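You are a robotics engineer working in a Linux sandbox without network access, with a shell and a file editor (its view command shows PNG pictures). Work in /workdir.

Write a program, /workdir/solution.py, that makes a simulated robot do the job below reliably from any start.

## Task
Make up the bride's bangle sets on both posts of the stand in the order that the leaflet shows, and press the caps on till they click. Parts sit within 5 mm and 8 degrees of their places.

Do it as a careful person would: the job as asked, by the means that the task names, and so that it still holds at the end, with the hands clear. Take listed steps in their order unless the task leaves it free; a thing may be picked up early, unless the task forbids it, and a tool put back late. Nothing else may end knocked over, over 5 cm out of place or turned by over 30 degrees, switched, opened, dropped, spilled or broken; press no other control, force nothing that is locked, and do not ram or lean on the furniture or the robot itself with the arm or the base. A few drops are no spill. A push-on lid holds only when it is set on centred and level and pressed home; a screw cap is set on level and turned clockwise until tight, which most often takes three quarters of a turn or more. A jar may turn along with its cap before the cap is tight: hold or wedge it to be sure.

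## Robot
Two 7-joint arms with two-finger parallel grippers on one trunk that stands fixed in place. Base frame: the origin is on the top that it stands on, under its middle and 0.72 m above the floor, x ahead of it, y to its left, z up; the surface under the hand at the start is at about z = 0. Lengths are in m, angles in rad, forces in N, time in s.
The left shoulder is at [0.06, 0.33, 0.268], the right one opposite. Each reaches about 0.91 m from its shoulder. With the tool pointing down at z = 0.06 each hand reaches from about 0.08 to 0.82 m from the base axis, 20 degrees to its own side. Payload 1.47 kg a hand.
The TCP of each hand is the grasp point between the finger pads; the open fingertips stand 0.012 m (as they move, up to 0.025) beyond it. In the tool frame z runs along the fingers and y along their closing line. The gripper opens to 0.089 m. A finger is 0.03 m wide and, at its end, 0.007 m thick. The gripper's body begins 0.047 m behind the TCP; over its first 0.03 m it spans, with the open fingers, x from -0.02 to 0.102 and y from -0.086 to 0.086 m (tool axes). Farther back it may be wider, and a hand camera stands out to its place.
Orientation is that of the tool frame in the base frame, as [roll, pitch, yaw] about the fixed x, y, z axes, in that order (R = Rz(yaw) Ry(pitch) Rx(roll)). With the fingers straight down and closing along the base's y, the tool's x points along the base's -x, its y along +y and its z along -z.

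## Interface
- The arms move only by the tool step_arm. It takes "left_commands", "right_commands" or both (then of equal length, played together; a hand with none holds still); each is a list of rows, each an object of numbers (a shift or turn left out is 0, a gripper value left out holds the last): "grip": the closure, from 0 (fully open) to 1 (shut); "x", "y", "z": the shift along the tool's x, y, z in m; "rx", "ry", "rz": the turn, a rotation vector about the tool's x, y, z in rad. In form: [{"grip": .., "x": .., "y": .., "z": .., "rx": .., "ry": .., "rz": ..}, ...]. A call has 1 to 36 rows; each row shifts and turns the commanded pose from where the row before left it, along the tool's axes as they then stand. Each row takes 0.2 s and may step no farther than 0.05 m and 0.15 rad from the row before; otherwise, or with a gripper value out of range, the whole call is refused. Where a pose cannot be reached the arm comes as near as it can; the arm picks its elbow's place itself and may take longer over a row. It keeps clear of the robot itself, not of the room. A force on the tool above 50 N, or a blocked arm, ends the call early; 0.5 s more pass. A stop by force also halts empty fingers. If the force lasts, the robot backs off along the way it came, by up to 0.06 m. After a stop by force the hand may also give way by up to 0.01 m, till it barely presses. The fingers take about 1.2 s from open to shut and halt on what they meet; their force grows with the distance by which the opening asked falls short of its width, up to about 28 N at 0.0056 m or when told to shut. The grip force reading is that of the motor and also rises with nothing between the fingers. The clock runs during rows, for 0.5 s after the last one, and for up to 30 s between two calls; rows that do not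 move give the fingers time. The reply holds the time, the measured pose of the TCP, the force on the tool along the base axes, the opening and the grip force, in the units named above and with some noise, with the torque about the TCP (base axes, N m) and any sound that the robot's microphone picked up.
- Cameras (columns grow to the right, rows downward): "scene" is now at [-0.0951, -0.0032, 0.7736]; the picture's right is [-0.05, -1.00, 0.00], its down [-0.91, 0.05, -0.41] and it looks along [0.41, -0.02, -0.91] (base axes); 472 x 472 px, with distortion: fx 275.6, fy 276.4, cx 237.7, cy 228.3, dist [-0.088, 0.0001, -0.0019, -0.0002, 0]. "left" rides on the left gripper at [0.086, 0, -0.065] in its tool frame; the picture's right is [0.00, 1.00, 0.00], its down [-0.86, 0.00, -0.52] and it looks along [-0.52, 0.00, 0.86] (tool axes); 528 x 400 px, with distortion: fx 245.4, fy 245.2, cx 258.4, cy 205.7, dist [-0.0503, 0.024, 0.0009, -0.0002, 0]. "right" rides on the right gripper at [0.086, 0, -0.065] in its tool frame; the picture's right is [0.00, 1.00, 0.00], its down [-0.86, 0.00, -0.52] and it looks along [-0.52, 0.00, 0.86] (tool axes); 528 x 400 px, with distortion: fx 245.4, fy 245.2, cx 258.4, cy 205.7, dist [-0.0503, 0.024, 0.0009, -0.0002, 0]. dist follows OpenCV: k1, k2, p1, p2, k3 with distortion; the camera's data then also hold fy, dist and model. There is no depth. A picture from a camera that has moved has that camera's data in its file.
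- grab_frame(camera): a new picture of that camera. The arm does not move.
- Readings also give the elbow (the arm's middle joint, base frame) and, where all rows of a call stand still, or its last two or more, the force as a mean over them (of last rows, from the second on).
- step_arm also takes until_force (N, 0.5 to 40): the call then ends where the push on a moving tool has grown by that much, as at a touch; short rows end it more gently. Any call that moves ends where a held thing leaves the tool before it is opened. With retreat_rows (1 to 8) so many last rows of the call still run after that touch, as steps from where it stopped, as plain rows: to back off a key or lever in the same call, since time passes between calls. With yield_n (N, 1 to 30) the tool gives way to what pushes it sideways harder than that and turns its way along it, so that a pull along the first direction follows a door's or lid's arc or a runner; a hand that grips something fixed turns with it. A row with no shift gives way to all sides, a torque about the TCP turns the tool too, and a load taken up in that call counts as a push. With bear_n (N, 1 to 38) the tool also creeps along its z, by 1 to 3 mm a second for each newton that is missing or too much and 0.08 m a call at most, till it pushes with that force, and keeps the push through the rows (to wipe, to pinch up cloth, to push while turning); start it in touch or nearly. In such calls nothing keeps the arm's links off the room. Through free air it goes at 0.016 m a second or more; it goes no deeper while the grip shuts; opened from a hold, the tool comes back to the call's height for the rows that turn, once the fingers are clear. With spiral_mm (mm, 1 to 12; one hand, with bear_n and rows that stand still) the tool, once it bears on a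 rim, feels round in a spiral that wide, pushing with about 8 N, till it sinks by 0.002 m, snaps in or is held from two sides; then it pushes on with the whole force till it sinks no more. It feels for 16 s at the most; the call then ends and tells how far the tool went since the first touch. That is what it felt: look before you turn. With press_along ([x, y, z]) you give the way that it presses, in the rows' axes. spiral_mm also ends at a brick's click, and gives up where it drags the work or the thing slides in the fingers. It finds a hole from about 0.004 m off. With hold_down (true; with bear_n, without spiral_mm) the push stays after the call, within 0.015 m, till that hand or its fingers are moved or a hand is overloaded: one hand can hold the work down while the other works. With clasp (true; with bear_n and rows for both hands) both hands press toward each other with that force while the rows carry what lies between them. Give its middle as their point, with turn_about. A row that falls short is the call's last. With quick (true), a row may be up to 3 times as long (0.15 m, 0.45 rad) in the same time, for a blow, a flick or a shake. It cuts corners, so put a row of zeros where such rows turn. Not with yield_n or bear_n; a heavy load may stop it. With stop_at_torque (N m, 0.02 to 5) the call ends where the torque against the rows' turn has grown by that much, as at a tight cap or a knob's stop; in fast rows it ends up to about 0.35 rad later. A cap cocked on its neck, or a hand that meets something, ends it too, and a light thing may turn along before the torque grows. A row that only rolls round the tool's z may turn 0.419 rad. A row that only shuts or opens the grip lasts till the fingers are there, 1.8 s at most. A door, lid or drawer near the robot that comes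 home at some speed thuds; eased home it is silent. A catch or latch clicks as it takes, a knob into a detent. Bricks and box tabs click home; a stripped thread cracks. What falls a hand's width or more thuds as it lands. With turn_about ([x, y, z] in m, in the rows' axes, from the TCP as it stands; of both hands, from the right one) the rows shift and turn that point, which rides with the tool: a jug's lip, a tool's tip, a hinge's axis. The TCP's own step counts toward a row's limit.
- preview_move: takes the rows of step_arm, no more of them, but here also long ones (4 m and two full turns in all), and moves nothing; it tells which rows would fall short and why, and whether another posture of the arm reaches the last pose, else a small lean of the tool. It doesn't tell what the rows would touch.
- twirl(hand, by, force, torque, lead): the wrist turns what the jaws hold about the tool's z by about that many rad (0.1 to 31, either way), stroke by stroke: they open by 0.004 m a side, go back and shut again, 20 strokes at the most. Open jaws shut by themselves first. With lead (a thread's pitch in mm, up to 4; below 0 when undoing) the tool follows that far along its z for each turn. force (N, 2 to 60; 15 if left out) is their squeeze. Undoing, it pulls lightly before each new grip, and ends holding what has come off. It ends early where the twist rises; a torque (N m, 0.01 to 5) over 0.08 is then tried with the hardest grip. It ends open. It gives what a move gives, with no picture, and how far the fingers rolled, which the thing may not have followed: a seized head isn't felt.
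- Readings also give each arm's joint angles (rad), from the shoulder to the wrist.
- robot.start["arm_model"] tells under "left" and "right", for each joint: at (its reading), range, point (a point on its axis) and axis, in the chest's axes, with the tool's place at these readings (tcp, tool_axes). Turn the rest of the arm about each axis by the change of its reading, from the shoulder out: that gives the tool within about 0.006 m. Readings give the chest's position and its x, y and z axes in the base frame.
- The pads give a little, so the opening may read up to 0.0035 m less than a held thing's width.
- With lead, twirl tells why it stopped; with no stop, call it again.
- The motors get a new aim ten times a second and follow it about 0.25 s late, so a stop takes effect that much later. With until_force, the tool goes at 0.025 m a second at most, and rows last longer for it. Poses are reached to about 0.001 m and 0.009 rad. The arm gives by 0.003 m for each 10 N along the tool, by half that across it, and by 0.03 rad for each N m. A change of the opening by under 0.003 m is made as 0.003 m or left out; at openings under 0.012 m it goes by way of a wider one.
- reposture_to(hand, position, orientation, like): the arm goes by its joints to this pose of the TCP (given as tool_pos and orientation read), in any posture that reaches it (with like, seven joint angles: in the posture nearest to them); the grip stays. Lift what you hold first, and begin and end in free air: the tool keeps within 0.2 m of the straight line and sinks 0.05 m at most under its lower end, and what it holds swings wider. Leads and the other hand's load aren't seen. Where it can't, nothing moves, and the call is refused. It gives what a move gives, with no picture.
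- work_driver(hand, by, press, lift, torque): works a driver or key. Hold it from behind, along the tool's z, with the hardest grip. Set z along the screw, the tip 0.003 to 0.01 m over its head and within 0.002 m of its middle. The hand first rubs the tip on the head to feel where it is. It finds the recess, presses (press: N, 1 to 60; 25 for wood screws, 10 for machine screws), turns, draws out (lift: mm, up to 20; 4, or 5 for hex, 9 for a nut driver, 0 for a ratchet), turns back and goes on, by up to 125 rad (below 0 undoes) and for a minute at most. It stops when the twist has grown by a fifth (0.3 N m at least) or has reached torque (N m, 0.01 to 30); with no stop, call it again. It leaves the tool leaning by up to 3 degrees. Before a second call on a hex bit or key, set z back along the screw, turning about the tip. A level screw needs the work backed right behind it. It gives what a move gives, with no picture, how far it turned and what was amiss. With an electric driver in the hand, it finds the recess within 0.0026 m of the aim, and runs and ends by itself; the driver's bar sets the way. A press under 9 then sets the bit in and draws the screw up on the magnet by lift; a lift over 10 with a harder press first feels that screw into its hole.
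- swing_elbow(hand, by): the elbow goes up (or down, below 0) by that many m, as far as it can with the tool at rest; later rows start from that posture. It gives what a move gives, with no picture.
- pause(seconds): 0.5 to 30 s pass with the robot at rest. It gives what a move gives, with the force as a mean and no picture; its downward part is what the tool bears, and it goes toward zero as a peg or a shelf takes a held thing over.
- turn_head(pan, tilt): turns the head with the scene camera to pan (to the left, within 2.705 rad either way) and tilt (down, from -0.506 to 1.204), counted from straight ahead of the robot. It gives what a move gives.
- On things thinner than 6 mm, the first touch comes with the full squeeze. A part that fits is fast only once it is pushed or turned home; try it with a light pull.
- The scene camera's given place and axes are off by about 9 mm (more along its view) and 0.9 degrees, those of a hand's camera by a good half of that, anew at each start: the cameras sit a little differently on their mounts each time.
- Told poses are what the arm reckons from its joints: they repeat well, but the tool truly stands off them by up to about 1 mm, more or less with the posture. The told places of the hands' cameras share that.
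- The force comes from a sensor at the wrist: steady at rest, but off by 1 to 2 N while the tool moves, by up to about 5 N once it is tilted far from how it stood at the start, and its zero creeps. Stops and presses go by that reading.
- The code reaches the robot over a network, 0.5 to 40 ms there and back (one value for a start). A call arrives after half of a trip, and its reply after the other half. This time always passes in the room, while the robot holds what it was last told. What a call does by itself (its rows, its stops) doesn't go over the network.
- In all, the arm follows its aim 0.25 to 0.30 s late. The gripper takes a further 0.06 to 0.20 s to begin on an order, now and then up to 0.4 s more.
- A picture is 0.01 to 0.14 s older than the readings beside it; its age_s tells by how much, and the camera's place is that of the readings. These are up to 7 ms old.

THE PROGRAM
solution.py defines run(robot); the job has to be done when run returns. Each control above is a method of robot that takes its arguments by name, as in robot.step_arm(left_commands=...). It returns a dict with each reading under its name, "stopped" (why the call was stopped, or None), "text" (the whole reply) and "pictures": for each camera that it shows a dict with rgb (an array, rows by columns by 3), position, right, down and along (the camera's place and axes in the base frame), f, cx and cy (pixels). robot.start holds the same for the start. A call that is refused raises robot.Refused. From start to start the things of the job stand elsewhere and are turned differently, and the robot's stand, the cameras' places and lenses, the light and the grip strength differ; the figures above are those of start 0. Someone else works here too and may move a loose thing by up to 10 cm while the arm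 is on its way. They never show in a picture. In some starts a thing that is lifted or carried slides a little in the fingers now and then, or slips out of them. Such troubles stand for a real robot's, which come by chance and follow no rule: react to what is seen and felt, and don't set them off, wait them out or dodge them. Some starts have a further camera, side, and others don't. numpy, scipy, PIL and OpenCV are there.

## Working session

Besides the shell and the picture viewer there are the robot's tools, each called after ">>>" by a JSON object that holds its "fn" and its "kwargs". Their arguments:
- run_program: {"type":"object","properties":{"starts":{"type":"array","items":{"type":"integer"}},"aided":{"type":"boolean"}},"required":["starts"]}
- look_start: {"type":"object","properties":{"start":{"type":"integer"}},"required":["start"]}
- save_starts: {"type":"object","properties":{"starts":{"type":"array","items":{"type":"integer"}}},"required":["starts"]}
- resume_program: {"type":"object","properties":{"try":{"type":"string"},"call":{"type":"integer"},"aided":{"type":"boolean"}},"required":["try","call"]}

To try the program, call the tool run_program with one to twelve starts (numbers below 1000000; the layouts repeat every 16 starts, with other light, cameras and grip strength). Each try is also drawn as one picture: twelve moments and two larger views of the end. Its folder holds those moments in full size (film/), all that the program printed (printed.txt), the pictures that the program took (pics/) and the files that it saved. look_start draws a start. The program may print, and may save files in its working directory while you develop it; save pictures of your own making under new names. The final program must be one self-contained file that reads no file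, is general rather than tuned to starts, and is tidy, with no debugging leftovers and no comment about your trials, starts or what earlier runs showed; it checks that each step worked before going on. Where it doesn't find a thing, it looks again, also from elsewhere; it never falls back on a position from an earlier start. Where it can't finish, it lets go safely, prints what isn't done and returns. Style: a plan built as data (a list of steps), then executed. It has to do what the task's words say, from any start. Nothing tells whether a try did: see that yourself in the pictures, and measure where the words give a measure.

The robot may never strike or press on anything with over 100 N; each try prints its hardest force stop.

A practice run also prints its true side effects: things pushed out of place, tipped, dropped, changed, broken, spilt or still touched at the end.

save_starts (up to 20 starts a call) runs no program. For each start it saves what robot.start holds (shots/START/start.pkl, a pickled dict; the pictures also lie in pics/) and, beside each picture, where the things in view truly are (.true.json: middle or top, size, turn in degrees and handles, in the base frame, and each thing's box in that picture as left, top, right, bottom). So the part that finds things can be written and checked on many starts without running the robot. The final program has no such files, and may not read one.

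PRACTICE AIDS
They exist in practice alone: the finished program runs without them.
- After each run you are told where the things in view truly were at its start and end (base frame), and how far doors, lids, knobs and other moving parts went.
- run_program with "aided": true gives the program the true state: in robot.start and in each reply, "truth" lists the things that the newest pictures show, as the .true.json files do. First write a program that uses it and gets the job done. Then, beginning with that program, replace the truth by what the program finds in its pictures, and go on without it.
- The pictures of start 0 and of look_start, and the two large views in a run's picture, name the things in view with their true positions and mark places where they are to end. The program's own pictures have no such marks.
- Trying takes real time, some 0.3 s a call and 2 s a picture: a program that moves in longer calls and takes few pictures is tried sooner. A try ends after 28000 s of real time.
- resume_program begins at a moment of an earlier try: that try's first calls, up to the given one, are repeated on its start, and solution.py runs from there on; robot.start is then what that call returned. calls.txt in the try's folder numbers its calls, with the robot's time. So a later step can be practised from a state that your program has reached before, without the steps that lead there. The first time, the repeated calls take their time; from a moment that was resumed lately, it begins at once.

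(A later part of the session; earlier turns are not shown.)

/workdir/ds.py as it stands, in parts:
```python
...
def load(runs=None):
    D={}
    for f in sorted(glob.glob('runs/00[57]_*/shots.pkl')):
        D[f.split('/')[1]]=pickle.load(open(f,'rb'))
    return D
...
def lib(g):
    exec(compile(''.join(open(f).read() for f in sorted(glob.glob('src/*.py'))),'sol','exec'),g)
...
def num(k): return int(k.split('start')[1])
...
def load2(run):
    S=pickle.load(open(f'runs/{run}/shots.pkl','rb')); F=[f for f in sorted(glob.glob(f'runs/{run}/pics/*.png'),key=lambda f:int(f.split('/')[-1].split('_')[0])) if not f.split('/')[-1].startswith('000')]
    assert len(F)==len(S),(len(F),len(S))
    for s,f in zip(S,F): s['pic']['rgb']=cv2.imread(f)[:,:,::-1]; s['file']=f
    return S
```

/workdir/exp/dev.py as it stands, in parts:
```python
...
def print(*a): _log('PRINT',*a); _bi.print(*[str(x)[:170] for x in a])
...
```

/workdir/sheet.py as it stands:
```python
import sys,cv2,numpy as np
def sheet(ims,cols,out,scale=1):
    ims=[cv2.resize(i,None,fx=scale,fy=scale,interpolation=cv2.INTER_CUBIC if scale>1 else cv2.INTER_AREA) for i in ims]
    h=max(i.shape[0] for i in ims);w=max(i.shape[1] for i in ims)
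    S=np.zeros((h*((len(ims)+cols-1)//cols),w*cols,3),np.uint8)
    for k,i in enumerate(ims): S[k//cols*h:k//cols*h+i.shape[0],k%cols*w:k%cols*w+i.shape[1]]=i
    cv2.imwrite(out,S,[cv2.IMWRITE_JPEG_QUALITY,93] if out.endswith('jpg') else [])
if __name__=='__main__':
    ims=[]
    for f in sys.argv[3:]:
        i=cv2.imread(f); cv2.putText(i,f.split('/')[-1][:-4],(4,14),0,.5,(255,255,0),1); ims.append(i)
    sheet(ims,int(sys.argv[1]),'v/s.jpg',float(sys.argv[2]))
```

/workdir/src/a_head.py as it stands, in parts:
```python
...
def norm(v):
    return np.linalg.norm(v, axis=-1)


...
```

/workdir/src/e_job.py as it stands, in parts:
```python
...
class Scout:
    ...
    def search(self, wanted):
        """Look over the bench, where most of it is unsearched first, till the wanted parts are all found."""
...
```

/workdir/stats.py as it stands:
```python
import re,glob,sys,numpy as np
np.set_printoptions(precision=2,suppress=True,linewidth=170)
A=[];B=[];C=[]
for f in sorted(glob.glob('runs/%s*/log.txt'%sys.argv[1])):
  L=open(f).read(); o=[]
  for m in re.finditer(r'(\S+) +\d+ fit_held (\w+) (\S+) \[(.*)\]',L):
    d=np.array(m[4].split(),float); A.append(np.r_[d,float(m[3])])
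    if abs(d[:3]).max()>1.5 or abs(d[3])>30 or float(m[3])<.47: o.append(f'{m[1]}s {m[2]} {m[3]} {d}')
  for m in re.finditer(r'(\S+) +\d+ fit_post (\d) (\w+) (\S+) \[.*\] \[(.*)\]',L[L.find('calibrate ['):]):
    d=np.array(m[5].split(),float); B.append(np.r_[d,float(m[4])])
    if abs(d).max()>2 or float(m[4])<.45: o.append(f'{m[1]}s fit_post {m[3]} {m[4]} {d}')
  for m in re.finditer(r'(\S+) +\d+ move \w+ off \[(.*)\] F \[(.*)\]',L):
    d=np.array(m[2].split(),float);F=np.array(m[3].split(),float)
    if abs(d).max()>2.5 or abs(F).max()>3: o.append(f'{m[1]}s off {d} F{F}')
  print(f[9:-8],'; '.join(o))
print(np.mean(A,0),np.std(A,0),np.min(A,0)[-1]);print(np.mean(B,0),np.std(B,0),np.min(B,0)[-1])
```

>>> {"fn": "run_program", "kwargs": {"starts": [112,114,116,118,119,120,121,122,123,124,125,127]}}

```text
start 112: the program ran to its end; ended at 464 s after 346 calls; force stops 0; side effects: none; picture: runs/018_start112/film.png
truly, at the start (base frame, m): kara bangle middle [0.043, 0.159, 0.008], turned 144.0 degrees; kara bangle middle [0.267, -0.313, 0.008], turned 85.0 degrees; lac bangle middle [0.539, -0.297, 0.006], turned 116.0 degrees; lac bangle middle [0.351, 0.21, 0.006], turned -177.0 degrees; lac bangle middle [0.427, -0.279, 0.006], turned -123.0 degrees; lac bangle middle [0.413, 0.089, 0.006], turned 87.0 degrees; pearl bangle middle [0.17, -0.204, 0.006], turned 115.0 degrees; pearl bangle middle [0.17, 0.173, 0.006], turned 134.0 degrees; lac bangle middle [0.339, 0.428, 0.006], turned 96.0 degrees; kara bangle middle [0.335, 0.313, 0.008], turned -166.0 degrees; kara bangle middle [0.397, -0.139, 0.008], turned 31.0 degrees; post cap middle [0.146, 0.017, 0.013], turned 140.0 degrees; post cap middle [0.374, -0.029, 0.013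], turned 0.0 degrees; candle middle [0.385, 0.545, 0.039], turned -180.0 degrees; candle middle [0.445, 0.545, 0.039], turned -180.0 degrees; leaflet middle [0.58, 0.001, 0.133], turned -96.0 degrees
truly, at the end (base frame, m): kara bangle middle [0.275, 0.043, 0.028], turned -27.0 degrees; kara bangle middle [0.274, -0.073, 0.092], turned 97.0 degrees; lac bangle middle [0.275, -0.073, 0.078], turned -153.0 degrees; lac bangle middle [0.275, -0.073, 0.042], turned 169.0 degrees; lac bangle middle [0.274, 0.044, 0.054], turned -108.0 degrees; lac bangle middle [0.275, -0.073, 0.054], turned 88.0 degrees; pearl bangle middle [0.275, -0.073, 0.066], turned 131.0 degrees; pearl bangle middle [0.275, 0.043, 0.066], turned 150.0 degrees; lac bangle middle [0.274, 0.042, 0.078], turned 167.0 degrees; lac bangle middle [0.275, 0.042, 0.042], turned 102.0 degrees; kara bangle middle [0.275, 0.043, 0.092], turned 150.0 degrees; kara bangle middle [0.275, -0.072, 0.028], turned 88.0 degrees; post cap middle [0.275, 0.043, 0.116], turned 111.0 degrees; post cap middle [0.275, -0.073, 0.116], turned 45.0 degrees; bridal bangle stand middle [0.275, -0.015, 0.057], turned -90.0 degrees; leaflet middle [0.58, 0.001, 0.133], turned -96.0 degrees
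The leaflet shows, from the bottom up: gold, red, green, pearl, red, gold
Both bangle sets are made up.

start 114: the program ran to its end; ended at 495 s after 374 calls; force stops 0; side effects: none; picture: runs/018_start114/film.png
truly, at the start (base frame, m): kara bangle middle [0.247, 0.255, 0.008], turned -152.0 degrees; kara bangle middle [0.405, -0.007, 0.008], turned -113.0 degrees; lac bangle middle [0.341, -0.373, 0.006], turned 68.0 degrees; lac bangle middle [0.137, -0.002, 0.006], turned 118.0 degrees; pearl bangle middle [0.14, -0.129, 0.006], turned 131.0 degrees; pearl bangle middle [0.429, 0.102, 0.006], turned 28.0 degrees; lac bangle middle [0.211, -0.324, 0.006], turned -64.0 degrees; lac bangle middle [0.049, 0.108, 0.006], turned -99.0 degrees; kara bangle middle [0.428, 0.206, 0.008], turned -156.0 degrees; kara bangle middle [0.331, -0.27, 0.008], turned 162.0 degrees; post cap middle [0.287, 0.151, 0.013], turned 170.0 degrees; post cap middle [0.414, -0.169, 0.013], turned 152.0 degrees; candle middle [0.445, 0.545, 0.039], turned 180.0 degrees; candle middle [0.385, 0.545, 0.039], turned 180.0 degrees; candle middle [0.445, 0.605, 0.039], turned 180.0 degrees; candle middle [0.385, 0.605, 0.039], turned 180.0 degrees
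truly, at the end (base frame, m): kara bangle middle [0.275, 0.043, 0.028], turned -152.0 degrees; kara bangle middle [0.275, -0.072, 0.028], turned -115.0 degrees; lac bangle middle [0.276, 0.043, 0.078], turned 143.0 degrees; lac bangle middle [0.275, -0.073, 0.042], turned 136.0 degrees; lac bangle middle [0.275, -0.073, 0.054], turned 102.0 degrees; lac bangle middle [0.274, 0.043, 0.054], turned 104.0 degrees; pearl bangle middle [0.276, -0.073, 0.066], turned 162.0 degrees; pearl bangle middle [0.276, 0.042, 0.066], turned 14.0 degrees; lac bangle middle [0.275, -0.074, 0.078], turned -109.0 degrees; lac bangle middle [0.275, 0.042, 0.042], turned 25.0 degrees; kara bangle middle [0.276, 0.043, 0.092], turned 159.0 degrees; kara bangle middle [0.275, -0.073, 0.092], turned -153.0 degrees; post cap middle [0.275, -0.073, 0.116], turned 141.0 degrees; post cap middle [0.275, 0.043, 0.116], turned 157.0 degrees; bridal bangle stand middle [0.275, -0.015, 0.057], turned -90.0 degrees; leaflet middle [0.612, -0.01, 0.133], turned -91.0 degrees
The leaflet shows, from the bottom up: gold, red, green, pearl, red, gold
press a cap onto the right post: stopped (right hand): the held thing left the tool; the commanded pose is now the measured one
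press a cap onto the right post: the cap part is not in the fingers
Both bangle sets are made up.

start 116: the program ran to its end; ended at 449 s after 347 calls; force stops 0; side effects: none; picture: runs/018_start116/film.png
truly, at the start (base frame, m): kara bangle middle [0.376, 0.196, 0.008], turned -178.0 degrees; kara bangle middle [0.252, -0.367, 0.008], turned -88.0 degrees; lac bangle middle [0.285, -0.506, 0.006], turned 90.0 degrees; lac bangle middle [0.442, -0.169, 0.006], turned 0.0 degrees; lac bangle middle [0.563, -0.35, 0.006], turned 5.0 degrees; lac bangle middle [0.216, 0.132, 0.006], turned 56.0 degrees; pearl bangle middle [0.157, -0.487, 0.006], turned 155.0 degrees; pearl bangle middle [0.412, 0.025, 0.006], turned -2.0 degrees; lac bangle middle [0.411, -0.323, 0.006], turned -43.0 degrees; lac bangle middle [0.344, 0.326, 0.006], turned -38.0 degrees; kara bangle middle [0.083, 0.147, 0.008], turned 27.0 degrees; kara bangle middle [0.088, -0.138, 0.008], turned -21.0 degrees; post cap middle [0.443, 0.114, 0.013], turned 84.0 degrees; post cap middle [0.418, -0.443, 0.013], turned 174.0 degrees; bridal bangle stand middle [0.275, -0.115, 0.057], turned -90.0 degrees; leaflet middle [0.616, -0.05, 0.133], turned -91.0 degrees
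truly, at the end (base frame, m): kara bangle middle [0.275, -0.058, 0.028], turned 148.0 degrees; kara bangle middle [0.276, -0.173, 0.092], turned -45.0 degrees; lac bangle middle [0.275, -0.173, 0.078], turned -165.0 degrees; lac bangle middle [0.275, -0.174, 0.042], turned -15.0 degrees; lac bangle middle [0.275, -0.056, 0.054], turned 110.0 degrees; lac bangle middle [0.275, -0.173, 0.054], turned 13.0 degrees; pearl bangle middle [0.276, -0.058, 0.066], turned -101.0 degrees; pearl bangle middle [0.275, -0.174, 0.066], turned -17.0 degrees; lac bangle middle [0.275, -0.058, 0.042], turned 0.0 degrees; lac bangle middle [0.275, -0.057, 0.078], turned -54.0 degrees; kara bangle middle [0.276, -0.057, 0.092], turned 87.0 degrees; kara bangle middle [0.275, -0.173, 0.028], turned -38.0 degrees; post cap middle [0.275, -0.057, 0.116], turned 69.0 degrees; post cap middle [0.275, -0.173, 0.116], turned -156.0 degrees; bridal bangle stand middle [0.275, -0.115, 0.057], turned -90.0 degrees; leaflet middle [0.616, -0.05, 0.133], turned -91.0 degrees
The leaflet shows, from the bottom up: gold, red, green, pearl, red, gold
Both bangle sets are made up.

start 118: the program ran to its end; ended at 454 s after 353 calls; force stops 0; side effects: none; picture: runs/018_start118/film.png
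truly, at the start (base frame, m): kara bangle middle [0.235, 0.268, 0.008], turned 20.0 degrees; kara bangle middle [0.243, -0.301, 0.008], turned -14.0 degrees; lac bangle middle [0.428, -0.396, 0.006], turned -5.0 degrees; lac bangle middle [0.236, 0.172, 0.006], turned 68.0 degrees; lac bangle middle [0.344, -0.549, 0.006], turned -98.0 degrees; lac bangle middle [0.37, 0.212, 0.006], turned 156.0 degrees; pearl bangle middle [0.28, -0.398, 0.006], turned 48.0 degrees; pearl bangle middle [0.454, 0.092, 0.006], turned 93.0 degrees; lac bangle middle [0.095, -0.436, 0.006], turned 36.0 degrees; lac bangle middle [0.272, 0.057, 0.006], turned 51.0 degrees; kara bangle middle [0.127, 0.084, 0.008], turned 41.0 degrees; kara bangle middle [0.144, -0.138, 0.008], turned 57.0 degrees; post cap middle [0.418, -0.183, 0.013], turned 115.0 degrees; post cap middle [0.445, -0.282, 0.013], turned 64.0 degrees; leaflet middle [0.62, -0.148, 0.133], turned -90.0 degrees; bridal bangle stand middle [0.275, -0.115, 0.057], turned -90.0 degrees
truly, at the end (base frame, m): kara bangle middle [0.275, -0.059, 0.092], turned 35.0 degrees; kara bangle middle [0.274, -0.172, 0.028], turned 45.0 degrees; lac bangle middle [0.275, -0.173, 0.078], turned 9.0 degrees; lac bangle middle [0.276, -0.057, 0.042], turned 37.0 degrees; lac bangle middle [0.277, -0.173, 0.054], turned -19.0 degrees; lac bangle middle [0.275, -0.057, 0.054], turned 143.0 degrees; pearl bangle middle [0.276, -0.173, 0.066], turned 79.0 degrees; pearl bangle middle [0.275, -0.058, 0.066], turned 108.0 degrees; lac bangle middle [0.275, -0.058, 0.078], turned 145.0 degrees; lac bangle middle [0.275, -0.174, 0.042], turned 7.0 degrees; kara bangle middle [0.275, -0.173, 0.092], turned -33.0 degrees; kara bangle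 middle [0.274, -0.057, 0.028], turned 30.0 degrees; post cap middle [0.275, -0.173, 0.116], turned 101.0 degrees; post cap middle [0.275, -0.057, 0.116], turned 138.0 degrees; bridal bangle stand middle [0.275, -0.115, 0.057], turned -90.0 degrees; leaflet middle [0.62, -0.148, 0.133], turned -90.0 degrees
The leaflet shows, from the bottom up: gold, red, green, pearl, red, gold
Both bangle sets are made up.

start 119: the program ran to its end; ended at 403 s after 313 calls; force stops 0; side effects: none; picture: runs/018_start119/film.png
truly, at the start (base frame, m): kara bangle middle [0.13, -0.632, 0.008], turned -48.0 degrees; kara bangle middle [0.265, -0.862, 0.008], turned -53.0 degrees; lac bangle middle [0.213, -0.983, 0.006], turned -49.0 degrees; lac bangle middle [0.206, -0.278, 0.006], turned -48.0 degrees; lac bangle middle [0.436, -0.84, 0.006], turned 55.0 degrees; lac bangle middle [0.275, -0.391, 0.006], turned 107.0 degrees; pearl bangle middle [0.409, -0.658, 0.006], turned -48.0 degrees; pearl bangle middle [0.447, -0.337, 0.006], turned -3.0 degrees; lac bangle middle [0.484, -0.991, 0.006], turned 134.0 degrees; lac bangle middle [0.318, -0.142, 0.006], turned 175.0 degrees; kara bangle middle [0.386, -0.486, 0.008], turned -168.0 degrees; kara bangle middle [0.043, -0.951, 0.008], turned -160.0 degrees; post cap middle [0.499, -0.246, 0.013], turned -50.0 degrees; post cap middle [0.134, -0.807, 0.013], turned 172.0 degrees; candle middle [0.385, -0.055, 0.039], turned 180.0 degrees; candle middle [0.385, 0.005, 0.039], turned 180.0 degrees
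truly, at the end (base frame, m): kara bangle middle [0.275, -0.674, 0.028], turned 11.0 degrees; kara bangle middle [0.275, -0.673, 0.092], turned -9.0 degrees; lac bangle middle [0.275, -0.673, 0.042], turned -19.0 degrees; lac bangle middle [0.275, -0.557, 0.042], turned -121.0 degrees; lac bangle middle [0.275, -0.672, 0.054], turned 39.0 degrees; lac bangle middle [0.275, -0.557, 0.054], turned 48.0 degrees; pearl bangle middle [0.275, -0.673, 0.066], turned -34.0 degrees; pearl bangle middle [0.275, -0.556, 0.066], turned -78.0 degrees; lac bangle middle [0.275, -0.672, 0.078], turned -122.0 degrees; lac bangle middle [0.275, -0.558, 0.078], turned -170.0 degrees; kara bangle middle [0.275, -0.557, 0.028], turned 164.0 degrees; kara bangle middle [0.274, -0.557, 0.092], turned -115.0 degrees; post cap middle [0.275, -0.557, 0.116], turned -110.0 degrees; post cap middle [0.275, -0.673, 0.116], turned -143.0 degrees; bridal bangle stand middle [0.275, -0.615, 0.057], turned -90.0 degrees; leaflet middle [0.613, -0.607, 0.133], turned -94.0 degrees
The leaflet shows, from the bottom up: gold, red, green, pearl, red, gold
Both bangle sets are made up.

start 120: the program ran to its end; ended at 457 s after 347 calls; force stops 0; side effects: none; picture: runs/018_start120/film.png
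truly, at the start (base frame, m): kara bangle middle [0.246, 0.222, 0.008], turned 40.0 degrees; kara bangle middle [0.205, -0.602, 0.008], turned -18.0 degrees; lac bangle middle [0.404, -0.155, 0.006], turned 63.0 degrees; lac bangle middle [0.169, 0.075, 0.006], turned -91.0 degrees; lac bangle middle [0.259, -0.332, 0.006], turned 125.0 degrees; lac bangle middle [0.37, 0.345, 0.006], turned -35.0 degrees; pearl bangle middle [0.443, -0.525, 0.006], turned -67.0 degrees; pearl bangle middle [0.381, 0.02, 0.006], turned -178.0 degrees; lac bangle middle [0.259, -0.47, 0.006], turned -100.0 degrees; lac bangle middle [0.268, 0.322, 0.006], turned 162.0 degrees; kara bangle middle [0.095, -0.078, 0.008], turned -14.0 degrees; kara bangle middle [0.473, -0.425, 0.008], turned 135.0 degrees; post cap middle [0.367, 0.117, 0.013], turned -162.0 degrees; post cap middle [0.397, -0.255, 0.013], turned 41.0 degrees; bridal bangle stand middle [0.275, -0.115, 0.057], turned -90.0 degrees; leaflet middle [0.609, -0.114, 0.133], turned -96.0 degrees
truly, at the end (base frame, m): kara bangle middle [0.274, -0.058, 0.028], turned 28.0 degrees; kara bangle middle [0.274, -0.057, 0.092], turned -33.0 degrees; lac bangle middle [0.274, -0.174, 0.042], turned 47.0 degrees; lac bangle middle [0.275, -0.057, 0.042], turned -137.0 degrees; lac bangle middle [0.275, -0.174, 0.054], turned 139.0 degrees; lac bangle middle [0.274, -0.057, 0.054], turned -19.0 degrees; pearl bangle middle [0.275, -0.058, 0.066], turned 24.0 degrees; pearl bangle middle [0.275, -0.173, 0.066], turned 152.0 degrees; lac bangle middle [0.275, -0.174, 0.078], turned -10.0 degrees; lac bangle middle [0.275, -0.057, 0.078], turned -123.0 degrees; kara bangle middle [0.274, -0.173, 0.028], turned -16.0 degrees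; kara bangle middle [0.276, -0.174, 0.092], turned 165.0 degrees; post cap middle [0.275, -0.057, 0.116], turned 169.0 degrees; post cap middle [0.275, -0.173, 0.116], turned 86.0 degrees; bridal bangle stand middle [0.275, -0.115, 0.057], turned -90.0 degrees; leaflet middle [0.609, -0.114, 0.133], turned -96.0 degrees
The leaflet shows, from the bottom up: gold, red, green, pearl, red, gold
Both bangle sets are made up.

start 121: the program ran to its end; ended at 418 s after 317 calls; force stops 0; side effects: none; picture: runs/018_start121/film.png
truly, at the start (base frame, m): kara bangle middle [0.229, -0.317, 0.008], turned -50.0 degrees; kara bangle middle [0.171, -0.577, 0.008], turned 97.0 degrees; lac bangle middle [0.109, -0.846, 0.006], turned 32.0 degrees; lac bangle middle [0.34, -0.113, 0.006], turned 24.0 degrees; lac bangle middle [0.251, -0.678, 0.006], turned 168.0 degrees; lac bangle middle [0.106, -0.225, 0.006], turned 48.0 degrees; pearl bangle middle [0.06, -0.629, 0.006], turned 133.0 degrees; pearl bangle middle [0.355, -0.212, 0.006], turned 159.0 degrees; lac bangle middle [0.264, -0.956, 0.006], turned 166.0 degrees; lac bangle middle [0.141, -0.07, 0.006], turned 96.0 degrees; kara bangle middle [0.385, -0.402, 0.008], turned -80.0 degrees; kara bangle middle [0.409, -0.644, 0.008], turned -56.0 degrees; post cap middle [0.155, -0.457, 0.013], turned -42.0 degrees; post cap middle [0.341, -0.773, 0.013], turned 101.0 degrees; candle middle [0.445, 0.045, 0.039], turned 180.0 degrees; candle middle [0.385, 0.045, 0.039], turned 180.0 degrees
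truly, at the end (base frame, m): kara bangle middle [0.275, -0.456, 0.092], turned -81.0 degrees; kara bangle middle [0.275, -0.573, 0.028], turned -171.0 degrees; lac bangle middle [0.276, -0.573, 0.042], turned 46.0 degrees; lac bangle middle [0.274, -0.457, 0.042], turned -50.0 degrees; lac bangle middle [0.276, -0.573, 0.054], turned -165.0 degrees; lac bangle middle [0.276, -0.457, 0.054], turned 0.0 degrees; pearl bangle middle [0.275, -0.574, 0.066], turned -172.0 degrees; pearl bangle middle [0.276, -0.457, 0.066], turned 79.0 degrees; lac bangle middle [0.275, -0.574, 0.078], turned -180.0 degrees; lac bangle middle [0.276, -0.458, 0.078], turned 87.0 degrees; kara bangle middle [0.275, -0.456, 0.028], turned -108.0 degrees; kara bangle middle [0.275, -0.573, 0.092], turned -56.0 degrees; post cap middle [0.275, -0.573, 0.116], turned 169.0 degrees; post cap middle [0.275, -0.457, 0.116], turned 177.0 degrees; bridal bangle stand middle [0.275, -0.515, 0.057], turned -90.0 degrees; leaflet middle [0.613, -0.578, 0.133], turned -93.0 degrees
The leaflet shows, from the bottom up: gold, red, green, pearl, red, gold
Both bangle sets are made up.

start 122: the program ran to its end; ended at 480 s after 355 calls; force stops 0; side effects: none; picture: runs/018_start122/film.png
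truly, at the start (base frame, m): kara bangle middle [0.05, 0.134, 0.008], turned 80.0 degrees; kara bangle middle [0.178, -0.12, 0.008], turned -30.0 degrees; lac bangle middle [0.292, -0.132, 0.006], turned -115.0 degrees; lac bangle middle [0.323, 0.351, 0.006], turned -62.0 degrees; lac bangle middle [0.27, -0.36, 0.006], turned 117.0 degrees; lac bangle middle [0.443, 0.49, 0.006], turned 50.0 degrees; pearl bangle middle [0.415, -0.11, 0.006], turned 128.0 degrees; pearl bangle middle [0.388, 0.234, 0.006], turned 46.0 degrees; lac bangle middle [0.402, -0.01, 0.006], turned 166.0 degrees; lac bangle middle [0.079, 0.497, 0.006], turned -112.0 degrees; kara bangle middle [0.393, 0.096, 0.008], turned 137.0 degrees; kara bangle middle [0.296, -0.229, 0.008], turned -70.0 degrees; post cap middle [0.152, 0.06, 0.013], turned 102.0 degrees; post cap middle [0.056, -0.203, 0.013], turned 44.0 degrees; leaflet middle [0.631, 0.036, 0.133], turned -90.0 degrees; bridal bangle stand middle [0.275, 0.085, 0.057], turned -90.0 degrees
truly, at the end (base frame, m): kara bangle middle [0.274, 0.143, 0.028], turned 51.0 degrees; kara bangle middle [0.275, 0.027, 0.092], turned 45.0 degrees; lac bangle middle [0.276, 0.027, 0.078], turned -106.0 degrees; lac bangle middle [0.275, 0.143, 0.042], turned -115.0 degrees; lac bangle middle [0.275, 0.028, 0.054], turned -180.0 degrees; lac bangle middle [0.275, 0.144, 0.054], turned -26.0 degrees; pearl bangle middle [0.276, 0.028, 0.066], turned 143.0 degrees; pearl bangle middle [0.275, 0.142, 0.066], turned 31.0 degrees; lac bangle middle [0.275, 0.027, 0.042], turned -179.0 degrees; lac bangle middle [0.275, 0.144, 0.078], turned 173.0 degrees; kara bangle middle [0.276, 0.026, 0.028], turned 164.0 degrees; kara bangle middle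 [0.275, 0.143, 0.092], turned -59.0 degrees; post cap middle [0.275, 0.027, 0.116], turned 58.0 degrees; post cap middle [0.275, 0.143, 0.116], turned 30.0 degrees; bridal bangle stand middle [0.275, 0.085, 0.057], turned -90.0 degrees; candle middle [0.385, 0.645, 0.039], turned 180.0 degrees
The leaflet shows, from the bottom up: gold, red, green, pearl, red, gold
Both bangle sets are made up.

start 123: the program ran to its end; ended at 504 s after 364 calls; force stops 0; side effects: none; picture: runs/018_start123/film.png
truly, at the start (base frame, m): kara bangle middle [0.076, 0.159, 0.008], turned 95.0 degrees; kara bangle middle [0.55, -0.195, 0.008], turned 126.0 degrees; lac bangle middle [0.164, -0.033, 0.006], turned 27.0 degrees; lac bangle middle [0.424, 0.482, 0.006], turned -176.0 degrees; lac bangle middle [0.233, -0.352, 0.006], turned 31.0 degrees; lac bangle middle [0.204, 0.267, 0.006], turned 141.0 degrees; pearl bangle middle [0.018, -0.105, 0.006], turned -30.0 degrees; pearl bangle middle [0.392, 0.091, 0.006], turned -115.0 degrees; lac bangle middle [0.321, -0.212, 0.006], turned -85.0 degrees; kara bangle middle [0.397, 0.381, 0.008], turned -23.0 degrees; kara bangle middle [0.172, 0.085, 0.008], turned -102.0 degrees; post cap middle [0.411, 0.215, 0.013], turned 86.0 degrees; post cap middle [0.309, -0.088, 0.013], turned -82.0 degrees; candle middle [0.385, 0.645, 0.039], turned -180.0 degrees; candle middle [0.445, 0.645, 0.039], turned -180.0 degrees; bridal bangle stand middle [0.275, 0.085, 0.057], turned -90.0 degrees
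truly, at the end (base frame, m): kara bangle middle [0.275, 0.143, 0.028], turned 156.0 degrees; kara bangle middle [0.276, 0.027, 0.092], turned 156.0 degrees; lac bangle middle [0.276, 0.027, 0.042], turned 59.0 degrees; lac bangle middle [0.275, 0.026, 0.078], turned 124.0 degrees; lac bangle middle [0.276, 0.143, 0.054], turned -30.0 degrees; lac bangle middle [0.276, 0.028, 0.054], turned 157.0 degrees; pearl bangle middle [0.275, 0.143, 0.066], turned -164.0 degrees; pearl bangle middle [0.276, 0.027, 0.066], turned -70.0 degrees; lac bangle middle [0.274, 0.144, 0.042], turned -17.0 degrees; lac bangle middle [0.275, 0.143, 0.078], turned -45.0 degrees; kara bangle middle [0.274, 0.144, 0.092], turned -54.0 degrees; kara bangle middle [0.276, 0.026, 0.028], turned -151.0 degrees; post cap middle [0.275, 0.143, 0.116], turned 70.0 degrees; post cap middle [0.275, 0.027, 0.116], turned -23.0 degrees; bridal bangle stand middle [0.275, 0.085, 0.057], turned -90.0 degrees; leaflet middle [0.616, 0.131, 0.133], turned -93.0 degrees
The leaflet shows, from the bottom up: gold, red, green, pearl, red, gold
Both bangle sets are made up.

start 124: the program ran to its end; ended at 438 s after 338 calls; force stops 0; side effects: none; picture: runs/018_start124/film.png
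truly, at the start (base frame, m): kara bangle middle [0.018, 0.196, 0.008], turned 144.0 degrees; kara bangle middle [0.252, -0.282, 0.008], turned -158.0 degrees; lac bangle middle [0.385, -0.274, 0.006], turned -156.0 degrees; lac bangle middle [0.401, -0.127, 0.006], turned 146.0 degrees; lac bangle middle [0.427, -0.395, 0.006], turned 174.0 degrees; lac bangle middle [0.367, 0.24, 0.006], turned 142.0 degrees; pearl bangle middle [0.192, -0.531, 0.006], turned -6.0 degrees; pearl bangle middle [0.11, 0.003, 0.006], turned 31.0 degrees; lac bangle middle [0.161, 0.093, 0.006], turned 89.0 degrees; kara bangle middle [0.254, 0.162, 0.008], turned -91.0 degrees; kara bangle middle [0.223, -0.393, 0.008], turned -108.0 degrees; post cap middle [0.395, 0.144, 0.013], turned 12.0 degrees; post cap middle [0.405, -0.532, 0.013], turned 3.0 degrees; leaflet middle [0.6, -0.122, 0.133], turned -90.0 degrees; bridal bangle stand middle [0.275, -0.115, 0.057], turned -90.0 degrees; candle middle [0.445, 0.445, 0.039], turned 180.0 degrees
truly, at the end (base frame, m): kara bangle middle [0.276, -0.056, 0.092], turned -141.0 degrees; kara bangle middle [0.274, -0.173, 0.028], turned -130.0 degrees; lac bangle middle [0.275, -0.174, 0.078], turned -141.0 degrees; lac bangle middle [0.276, -0.172, 0.042], turned 144.0 degrees; lac bangle middle [0.276, -0.172, 0.054], turned -126.0 degrees; lac bangle middle [0.275, -0.057, 0.054], turned 126.0 degrees; pearl bangle middle [0.275, -0.057, 0.066], turned 69.0 degrees; pearl bangle middle [0.275, -0.173, 0.066], turned 47.0 degrees; lac bangle middle [0.275, -0.058, 0.078], turned -74.0 degrees; lac bangle middle [0.277, -0.057, 0.042], turned 67.0 degrees; kara bangle middle [0.275, -0.058, 0.028], turned -118.0 degrees; kara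 bangle middle [0.275, -0.173, 0.092], turned -63.0 degrees; post cap middle [0.275, -0.173, 0.116], turned -48.0 degrees; post cap middle [0.275, -0.057, 0.116], turned 49.0 degrees; bridal bangle stand middle [0.275, -0.115, 0.057], turned -90.0 degrees; leaflet middle [0.6, -0.122, 0.133], turned -90.0 degrees
The leaflet shows, from the bottom up: gold, red, green, pearl, red, gold
Both bangle sets are made up.

start 125: the program ran to its end; ended at 449 s after 341 calls; force stops 0; side effects: none; picture: runs/018_start125/film.png
truly, at the start (base frame, m): kara bangle middle [0.12, -0.07, 0.008], turned -62.0 degrees; kara bangle middle [0.242, -0.262, 0.008], turned 124.0 degrees; lac bangle middle [0.444, -0.163, 0.006], turned -20.0 degrees; lac bangle middle [0.438, 0.256, 0.006], turned -107.0 degrees; lac bangle middle [0.456, -0.272, 0.006], turned -41.0 degrees; lac bangle middle [0.25, 0.155, 0.006], turned 53.0 degrees; pearl bangle middle [0.25, -0.419, 0.006], turned 6.0 degrees; pearl bangle middle [0.138, 0.154, 0.006], turned -161.0 degrees; lac bangle middle [0.133, -0.437, 0.006], turned -60.0 degrees; lac bangle middle [0.317, 0.294, 0.006], turned -75.0 degrees; kara bangle middle [0.202, 0.325, 0.008], turned 145.0 degrees; kara bangle middle [0.404, -0.04, 0.008], turned -150.0 degrees; post cap middle [0.121, 0.035, 0.013], turned -127.0 degrees; post cap middle [0.535, -0.379, 0.013], turned 17.0 degrees; bridal bangle stand middle [0.275, -0.015, 0.057], turned -90.0 degrees; leaflet middle [0.626, 0.021, 0.133], turned -89.0 degrees
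truly, at the end (base frame, m): kara bangle middle [0.275, 0.043, 0.028], turned -17.0 degrees; kara bangle middle [0.275, -0.073, 0.092], turned 123.0 degrees; lac bangle middle [0.274, -0.073, 0.042], turned -4.0 degrees; lac bangle middle [0.275, -0.073, 0.078], turned -107.0 degrees; lac bangle middle [0.275, 0.043, 0.054], turned 2.0 degrees; lac bangle middle [0.274, -0.073, 0.054], turned 7.0 degrees; pearl bangle middle [0.275, 0.043, 0.066], turned 36.0 degrees; pearl bangle middle [0.276, -0.073, 0.066], turned -177.0 degrees; lac bangle middle [0.274, 0.043, 0.078], turned 15.0 degrees; lac bangle middle [0.274, 0.042, 0.042], turned -90.0 degrees; kara bangle middle [0.274, 0.043, 0.092], turned 176.0 degrees; kara bangle middle [0.275, -0.074, 0.028], turned -135.0 degrees; post cap middle [0.275, -0.073, 0.116], turned -127.0 degrees; post cap middle [0.275, 0.043, 0.116], turned 47.0 degrees; bridal bangle stand middle [0.275, -0.015, 0.057], turned -90.0 degrees; candle middle [0.385, 0.545, 0.039], turned 180.0 degrees
The leaflet shows, from the bottom up: gold, red, green, pearl, red, gold
Both bangle sets are made up.

start 127: the program ran to its end; ended at 439 s after 331 calls; force stops 0; side effects: none; picture: runs/018_start127/film.png
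truly, at the start (base frame, m): kara bangle middle [0.281, -0.28, 0.008], turned 143.0 degrees; kara bangle middle [0.232, -0.756, 0.008], turned -108.0 degrees; lac bangle middle [0.388, -0.552, 0.006], turned -172.0 degrees; lac bangle middle [0.319, -0.159, 0.006], turned -141.0 degrees; lac bangle middle [0.373, -0.441, 0.006], turned -67.0 degrees; lac bangle middle [0.055, -0.105, 0.006], turned 135.0 degrees; pearl bangle middle [0.352, -0.674, 0.006], turned 160.0 degrees; pearl bangle middle [0.219, -0.136, 0.006], turned -87.0 degrees; lac bangle middle [0.122, -0.828, 0.006], turned -92.0 degrees; lac bangle middle [0.232, 0.005, 0.006], turned -74.0 degrees; kara bangle middle [0.04, -0.441, 0.008], turned 80.0 degrees; kara bangle middle [0.417, -0.844, 0.008], turned -161.0 degrees; post cap middle [0.067, -0.214, 0.013], turned 116.0 degrees; post cap middle [0.1, -0.612, 0.013], turned -8.0 degrees; candle middle [0.395, 0.095, 0.039], turned 180.0 degrees; candle middle [0.335, 0.095, 0.039], turned 180.0 degrees
truly, at the end (base frame, m): kara bangle middle [0.225, -0.406, 0.028], turned 81.0 degrees; kara bangle middle [0.225, -0.524, 0.092], turned -34.0 degrees; lac bangle middle [0.225, -0.523, 0.042], turned -111.0 degrees; lac bangle middle [0.225, -0.408, 0.042], turned -170.0 degrees; lac bangle middle [0.226, -0.523, 0.054], turned -67.0 degrees; lac bangle middle [0.224, -0.408, 0.054], turned 150.0 degrees; pearl bangle middle [0.224, -0.524, 0.066], turned 175.0 degrees; pearl bangle middle [0.226, -0.408, 0.066], turned -146.0 degrees; lac bangle middle [0.225, -0.524, 0.078], turned -32.0 degrees; lac bangle middle [0.225, -0.407, 0.078], turned -28.0 degrees; kara bangle middle [0.225, -0.524, 0.028], turned 123.0 degrees; kara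 bangle middle [0.225, -0.408, 0.092], turned 154.0 degrees; post cap middle [0.225, -0.407, 0.116], turned 26.0 degrees; post cap middle [0.225, -0.523, 0.116], turned -8.0 degrees; bridal bangle stand middle [0.225, -0.465, 0.057], turned -90.0 degrees; leaflet middle [0.56, -0.399, 0.133], turned -95.0 degrees
The leaflet shows, from the bottom up: gold, red, green, pearl, red, gold
Both bangle sets are made up.
```

```bash
cd /workdir && grep -B8 -A22 "left the tool" runs/018_start114/log.txt | cut -c1-330 | head -40; cat > ends.py <<'E'
import sys,glob,cv2,json,numpy as np
from ds import *
lib(globals())
ims=[]
for d in sorted(glob.glob(f'runs/{sys.argv[1]}_start*'),key=num):
    F=sorted(glob.glob(d+'/pics/*.png'),key=lambda f:int(f.split('/')[-1].split('_')[0])); im=cv2.imread(F[-1])[60:330,90:440].copy()
    cv2.putText(im,str(num(d)),(4,16),0,.6,(0,0,0),2); ims.append(im)
sheet(ims,4,'v/s.jpg')
E
python3 ends.py 018; ls runs/018_start114/film; grep -h REPOSTURE runs/018*/log.txt | wc -l; grep -c refused runs/018*/calls.txt
```

```text
 371.6  490 move right off [ 0.2 -0.1  0.3] F [-0.5  0.2 -0.2]
 375.6  495 look 54 right ['look_at_stack', 'look_from']
 375.6  495 fit_post 1 post 0.68 [0.275  0.0427] [0.3 0.1]
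 375.6  495 stack_height 0.097 [0.1, 0.084]
 375.6  495 choose_grasp cap [ 0.4141 -0.1687  0.    ] 0 ('right', 0.0, 0.0, 0.1)
 379.5  499 look 55 right ['look_again', 'look_for_parts']
 379.5  499 look_for_parts {'cap': 2} 0
 382.9  502 move right off [ 0.1  0.  -0.4] F [-0.6  0.1 -0.1]
 387.4  507 call reposture_to stopped (right hand): the held thing left the tool; the commanded pose is now the measured one thud [array([ 0.1,  0. , -0.1]), array([-0.4,  0.2,  0.6])] [0.0739, 0.0091] [array([0.2281, 0.5021, 0.3799]), array([ 0.3205, -0.1212,  0.186 ])]
 387.4  507 REPOSTURE right () [ 0.56 -0.21 -0.13  2.41 -0.04  0.94  0.46] [ 0.9  -0.63 -0.    2.74 -0.    1.03  0.11] [ 0.71 -0.42 -0.04  2.57 -0.01  0.99  0.28] [-0.28 -0.83 -0.28  2.24 -0.21  1.71  0.3 ] stopped (right hand): the held thing left the tool; the commanded pose is now the measured one
 387.4  507 PRINT press a cap onto the right post: stopped (right hand): the held thing left the tool; the commanded pose is now the measured one
 389.0  508 PRINT press a cap onto the right post: the cap part is not in the fingers
 392.4  511 look 56 right ['find_stray', 'look_from']
 396.0  515 look 57 right ['find_stray', 'look_from']
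 402.0  521 look 58 left ['find_stray', 'look_from']
 402.0  541 fit_stray cap 3 None
 425.4  558 look 59 right ['look_at_stack', 'look_from']
 425.4  558 fit_post 0 post 0.72 [ 0.2747 -0.0734] [ 1.2 -0.2]
 425.4  558 fit_post 0 post 0.72 [ 0.2747 -0.0734] [0. 0.]
 425.4  558 choose_grasp cap [0.2869 0.1514 0.    ] 0 ('right', 0.0, 0.0, 0.1)
 431.3  564 look 60 right ['look_again', 'look_for_parts']
 431.3  564 look_for_parts {'cap': 1} 0
 435.0  567 move right off [-0.8  0.6  0.3] F [-0.2  0.1  0.1]
 441.0  575 look 61 right ['put_on', 'line_up']
 441.0  575 fit_held cap 0.58 [-0.  -0.1 -0.   0. ]
 441.0  575 fit_post 0 post 0.68 [ 0.2754 -0.0731] [0.7 0.3]
 446.0  594 call step_arm stopped in row 9 (right hand): the force on the tool changed by as much as was asked; the commanded pose now lies on the row's line, as far along as the tool got None [array([-0.2, -0.3,  0.2]), array([-0.7, -0.4,  0.5])] [0.0739, 0.0221] [array([0.4201, 0.3301, 0.3798]), array([ 0.275 , -0.0733,  0.142
 446.0  594 move right off [ 0.2 -0.3 -1.5] F [-0.7 -0.4  0.5]
 451.0  636 call step_arm None snap [array([-0.21, -0.05,  0.28]), array([-6.53, -5.1 , 17.66])] [0.0739, 0.0221] [array([0.42  , 0.3301, 0.3799]), array([ 0.2753, -0.073 ,  0.1406])]
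 456.1  649 look 62 right ['look_at_stack', 'look_from']
 456.1  649 fit_post 0 cap 0.64 [ 0.2748 -0.0729] [-0.6  0.2]
 456.1  649 fit_post 0 cap 0.64 [ 0.2748 -0.0729] [0. 0.]
 459.4  654 look 63 right ['search', 'look_for_parts']
00_0s.png
01_24s.png
02_51s.png
03_74s.png
04_98s.png
05_126s.png
06_165s.png
07_206s.png
08_259s.png
09_321s.png
10_396s.png
11_495s.png
1
runs/018_start112/calls.txt:0
runs/018_start114/calls.txt:0
runs/018_start116/calls.txt:0
runs/018_start118/calls.txt:0
runs/018_start119/calls.txt:0
runs/018_start120/calls.txt:0
runs/018_start121/calls.txt:0
runs/018_start122/calls.txt:0
runs/018_start123/calls.txt:0
runs/018_start124/calls.txt:0
runs/018_start125/calls.txt:0
runs/018_start127/calls.txt:0
```

View /workdir/v/s.jpg

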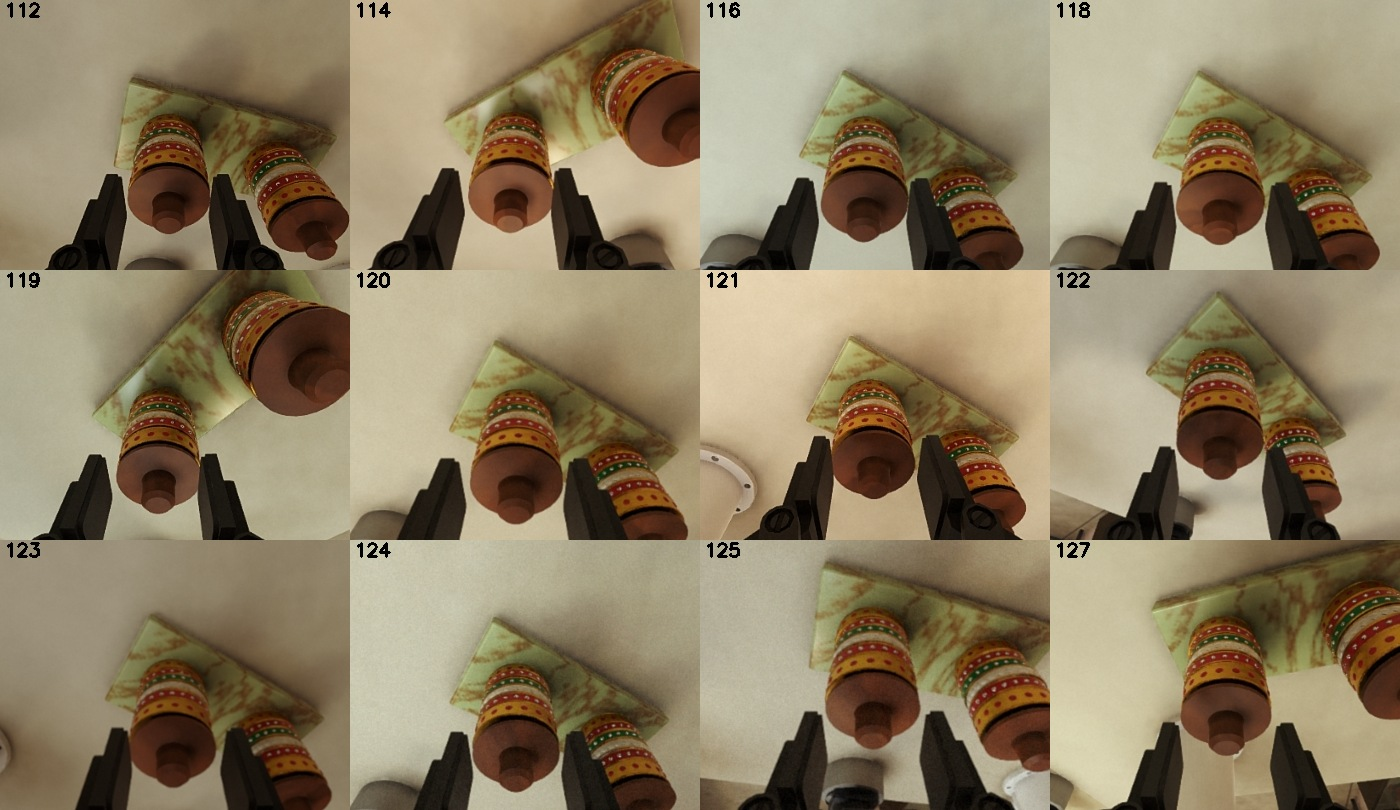

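```bash
cd /workdir && cat > t26.py <<'E'
import re,glob,json,sys
from ds import *
for d in sorted(sum((glob.glob(f'runs/{r}_start*') for r in sys.argv[1:]),[])):
    n=num(d)%16; T=[]
    for m in (n,n+16):
      for f in glob.glob(f'shots/{m}/pics/*.true.json'):
        j=json.load(open(f)); j=j if isinstance(j,list) else j.get('things',j); T+=[t['centre'][:2] for t in j]
    T=np.array(T); o=[]
    for l in open(d+'/log.txt'):
        m=re.search(r'choose_grasp (\w+) \[(.*?)\]',l)
        if m:
            p=np.array(m[2].split(),float)[:2]; e=np.linalg.norm(T-p,axis=1).min()
            if e>.004: o.append((l.split()[0],m[1],p,round(float(e),3)))
    print(d,o)
E
python3 t26.py 014 018; python3 stats.py 018 | cut -c1-220; grep -h -E "fit_leaflet" runs/018*/log.txt | awk '{print $NF}' | sort -n | cut -c1-5 | tr '\n' ' '
```

```text
runs/014_start100 []
runs/014_start101 []
runs/014_start103 []
runs/014_start106 []
runs/014_start110 []
runs/014_start111 []
runs/014_start96 [('333.3', 'red', array([ 0.14, -0.42]), 0.163)]
runs/014_start97 []
runs/014_start98 [('355.1', 'pearl', array([ 0.33, -0.26]), 0.006), ('432.6', 'pearl', array([ 0.33, -0.26]), 0.007)]
runs/014_start99 []
runs/018_start112 [('316.5', 'red', array([ 0.14, -0.42]), 0.161)]
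runs/018_start114 [('90.6', 'gold', array([0.24, 0.26]), 0.004), ('465.2', 'cap', array([ 0.38, -0.14]), 0.045)]
runs/018_start116 []
runs/018_start118 []
runs/018_start119 []
runs/018_start120 [('277.0', 'pearl', array([ 0.45, -0.53]), 0.005)]
runs/018_start121 []
runs/018_start122 []
runs/018_start123 [('356.9', 'red', array([0.12, 0.51]), 0.259)]
runs/018_start124 []
runs/018_start125 []
runs/018_start127 []
start112 452.3s off [ -0.2  -0.2 -10. ] F[-0.2 -0.3 -0.3]
start114 158.4s fit_post post 0.63 [-2.1  1.1]; 212.6s fit_post post 0.62 [-2.7  0. ]; 238.0s fit_post post 0.64 [ 2.4 -1. ]; 482.5s off [  0.2   0.2 -10.3] F[-0.3  0.4  0.1]
start116 409.4s off [ 0.5 -0.4 -2.9] F[ 1.   1.3 -0.4]; 438.0s off [ 0.2 -0.2 -3.5] F[ 0.  -0.5  0.6]
start118 103.5s gold 0.61 [0.2 0.2 8.5 0. ]; 410.7s cap 0.59 [0.2 0.  3.9 0. ]; 442.8s off [  0.4   0.1 -10.4] F[-0.7 -0.7  0.1]
start119 362.7s off [  0.3   0.4 -10.3] F[ 0.3  0.1 -0.2]
start120 416.4s off [ -0.1  -0.4 -10.8] F[-0.2  0.   0.5]
start121 370.3s cap 0.50 [-0.7  0.2  4.7  0. ]; 374.6s off [  2.4   0.8 -10.9] F[-0.4  0.6 -0.4]
start122 218.4s green 0.64 [  0.9   0.1   0.7 -56.8]
start123 454.3s fit_post post 0.63 [ 2.1 -0.9]; 492.0s off [  0.3  -0.2 -10. ] F[-0.5  0.2 -0.4]
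start124 
start125 439.8s off [  0.2  -0.  -10.1] F[-0.5  0.  -0.4]
start127 396.7s off [  0.2   0.3 -10.9] F[0.  0.3 0.3]; 427.3s off [-1.4 -0.1 -4.3] F[ 1.   0.4 -0.3]
[-0.01  0.01 -0.39  3.26  0.65] [0.36 0.23 0.95 8.31 0.07] 0.5
[-0.    0.01  0.62] [0.66 0.43 0.04] 0.5
0.447 0.456 0.461 0.462 0.466 0.476 0.482 0.483 0.483 0.486 0.487 0.490 0.493 0.499 0.499 0.500 0.500 0.503 0.506 0.509 0.523 0.526 0.532 0.541 0.723 0.727 0.727 0.729 0.731 0.737 0.739 0.741 0.749 0.762 0.764 0.767 
```

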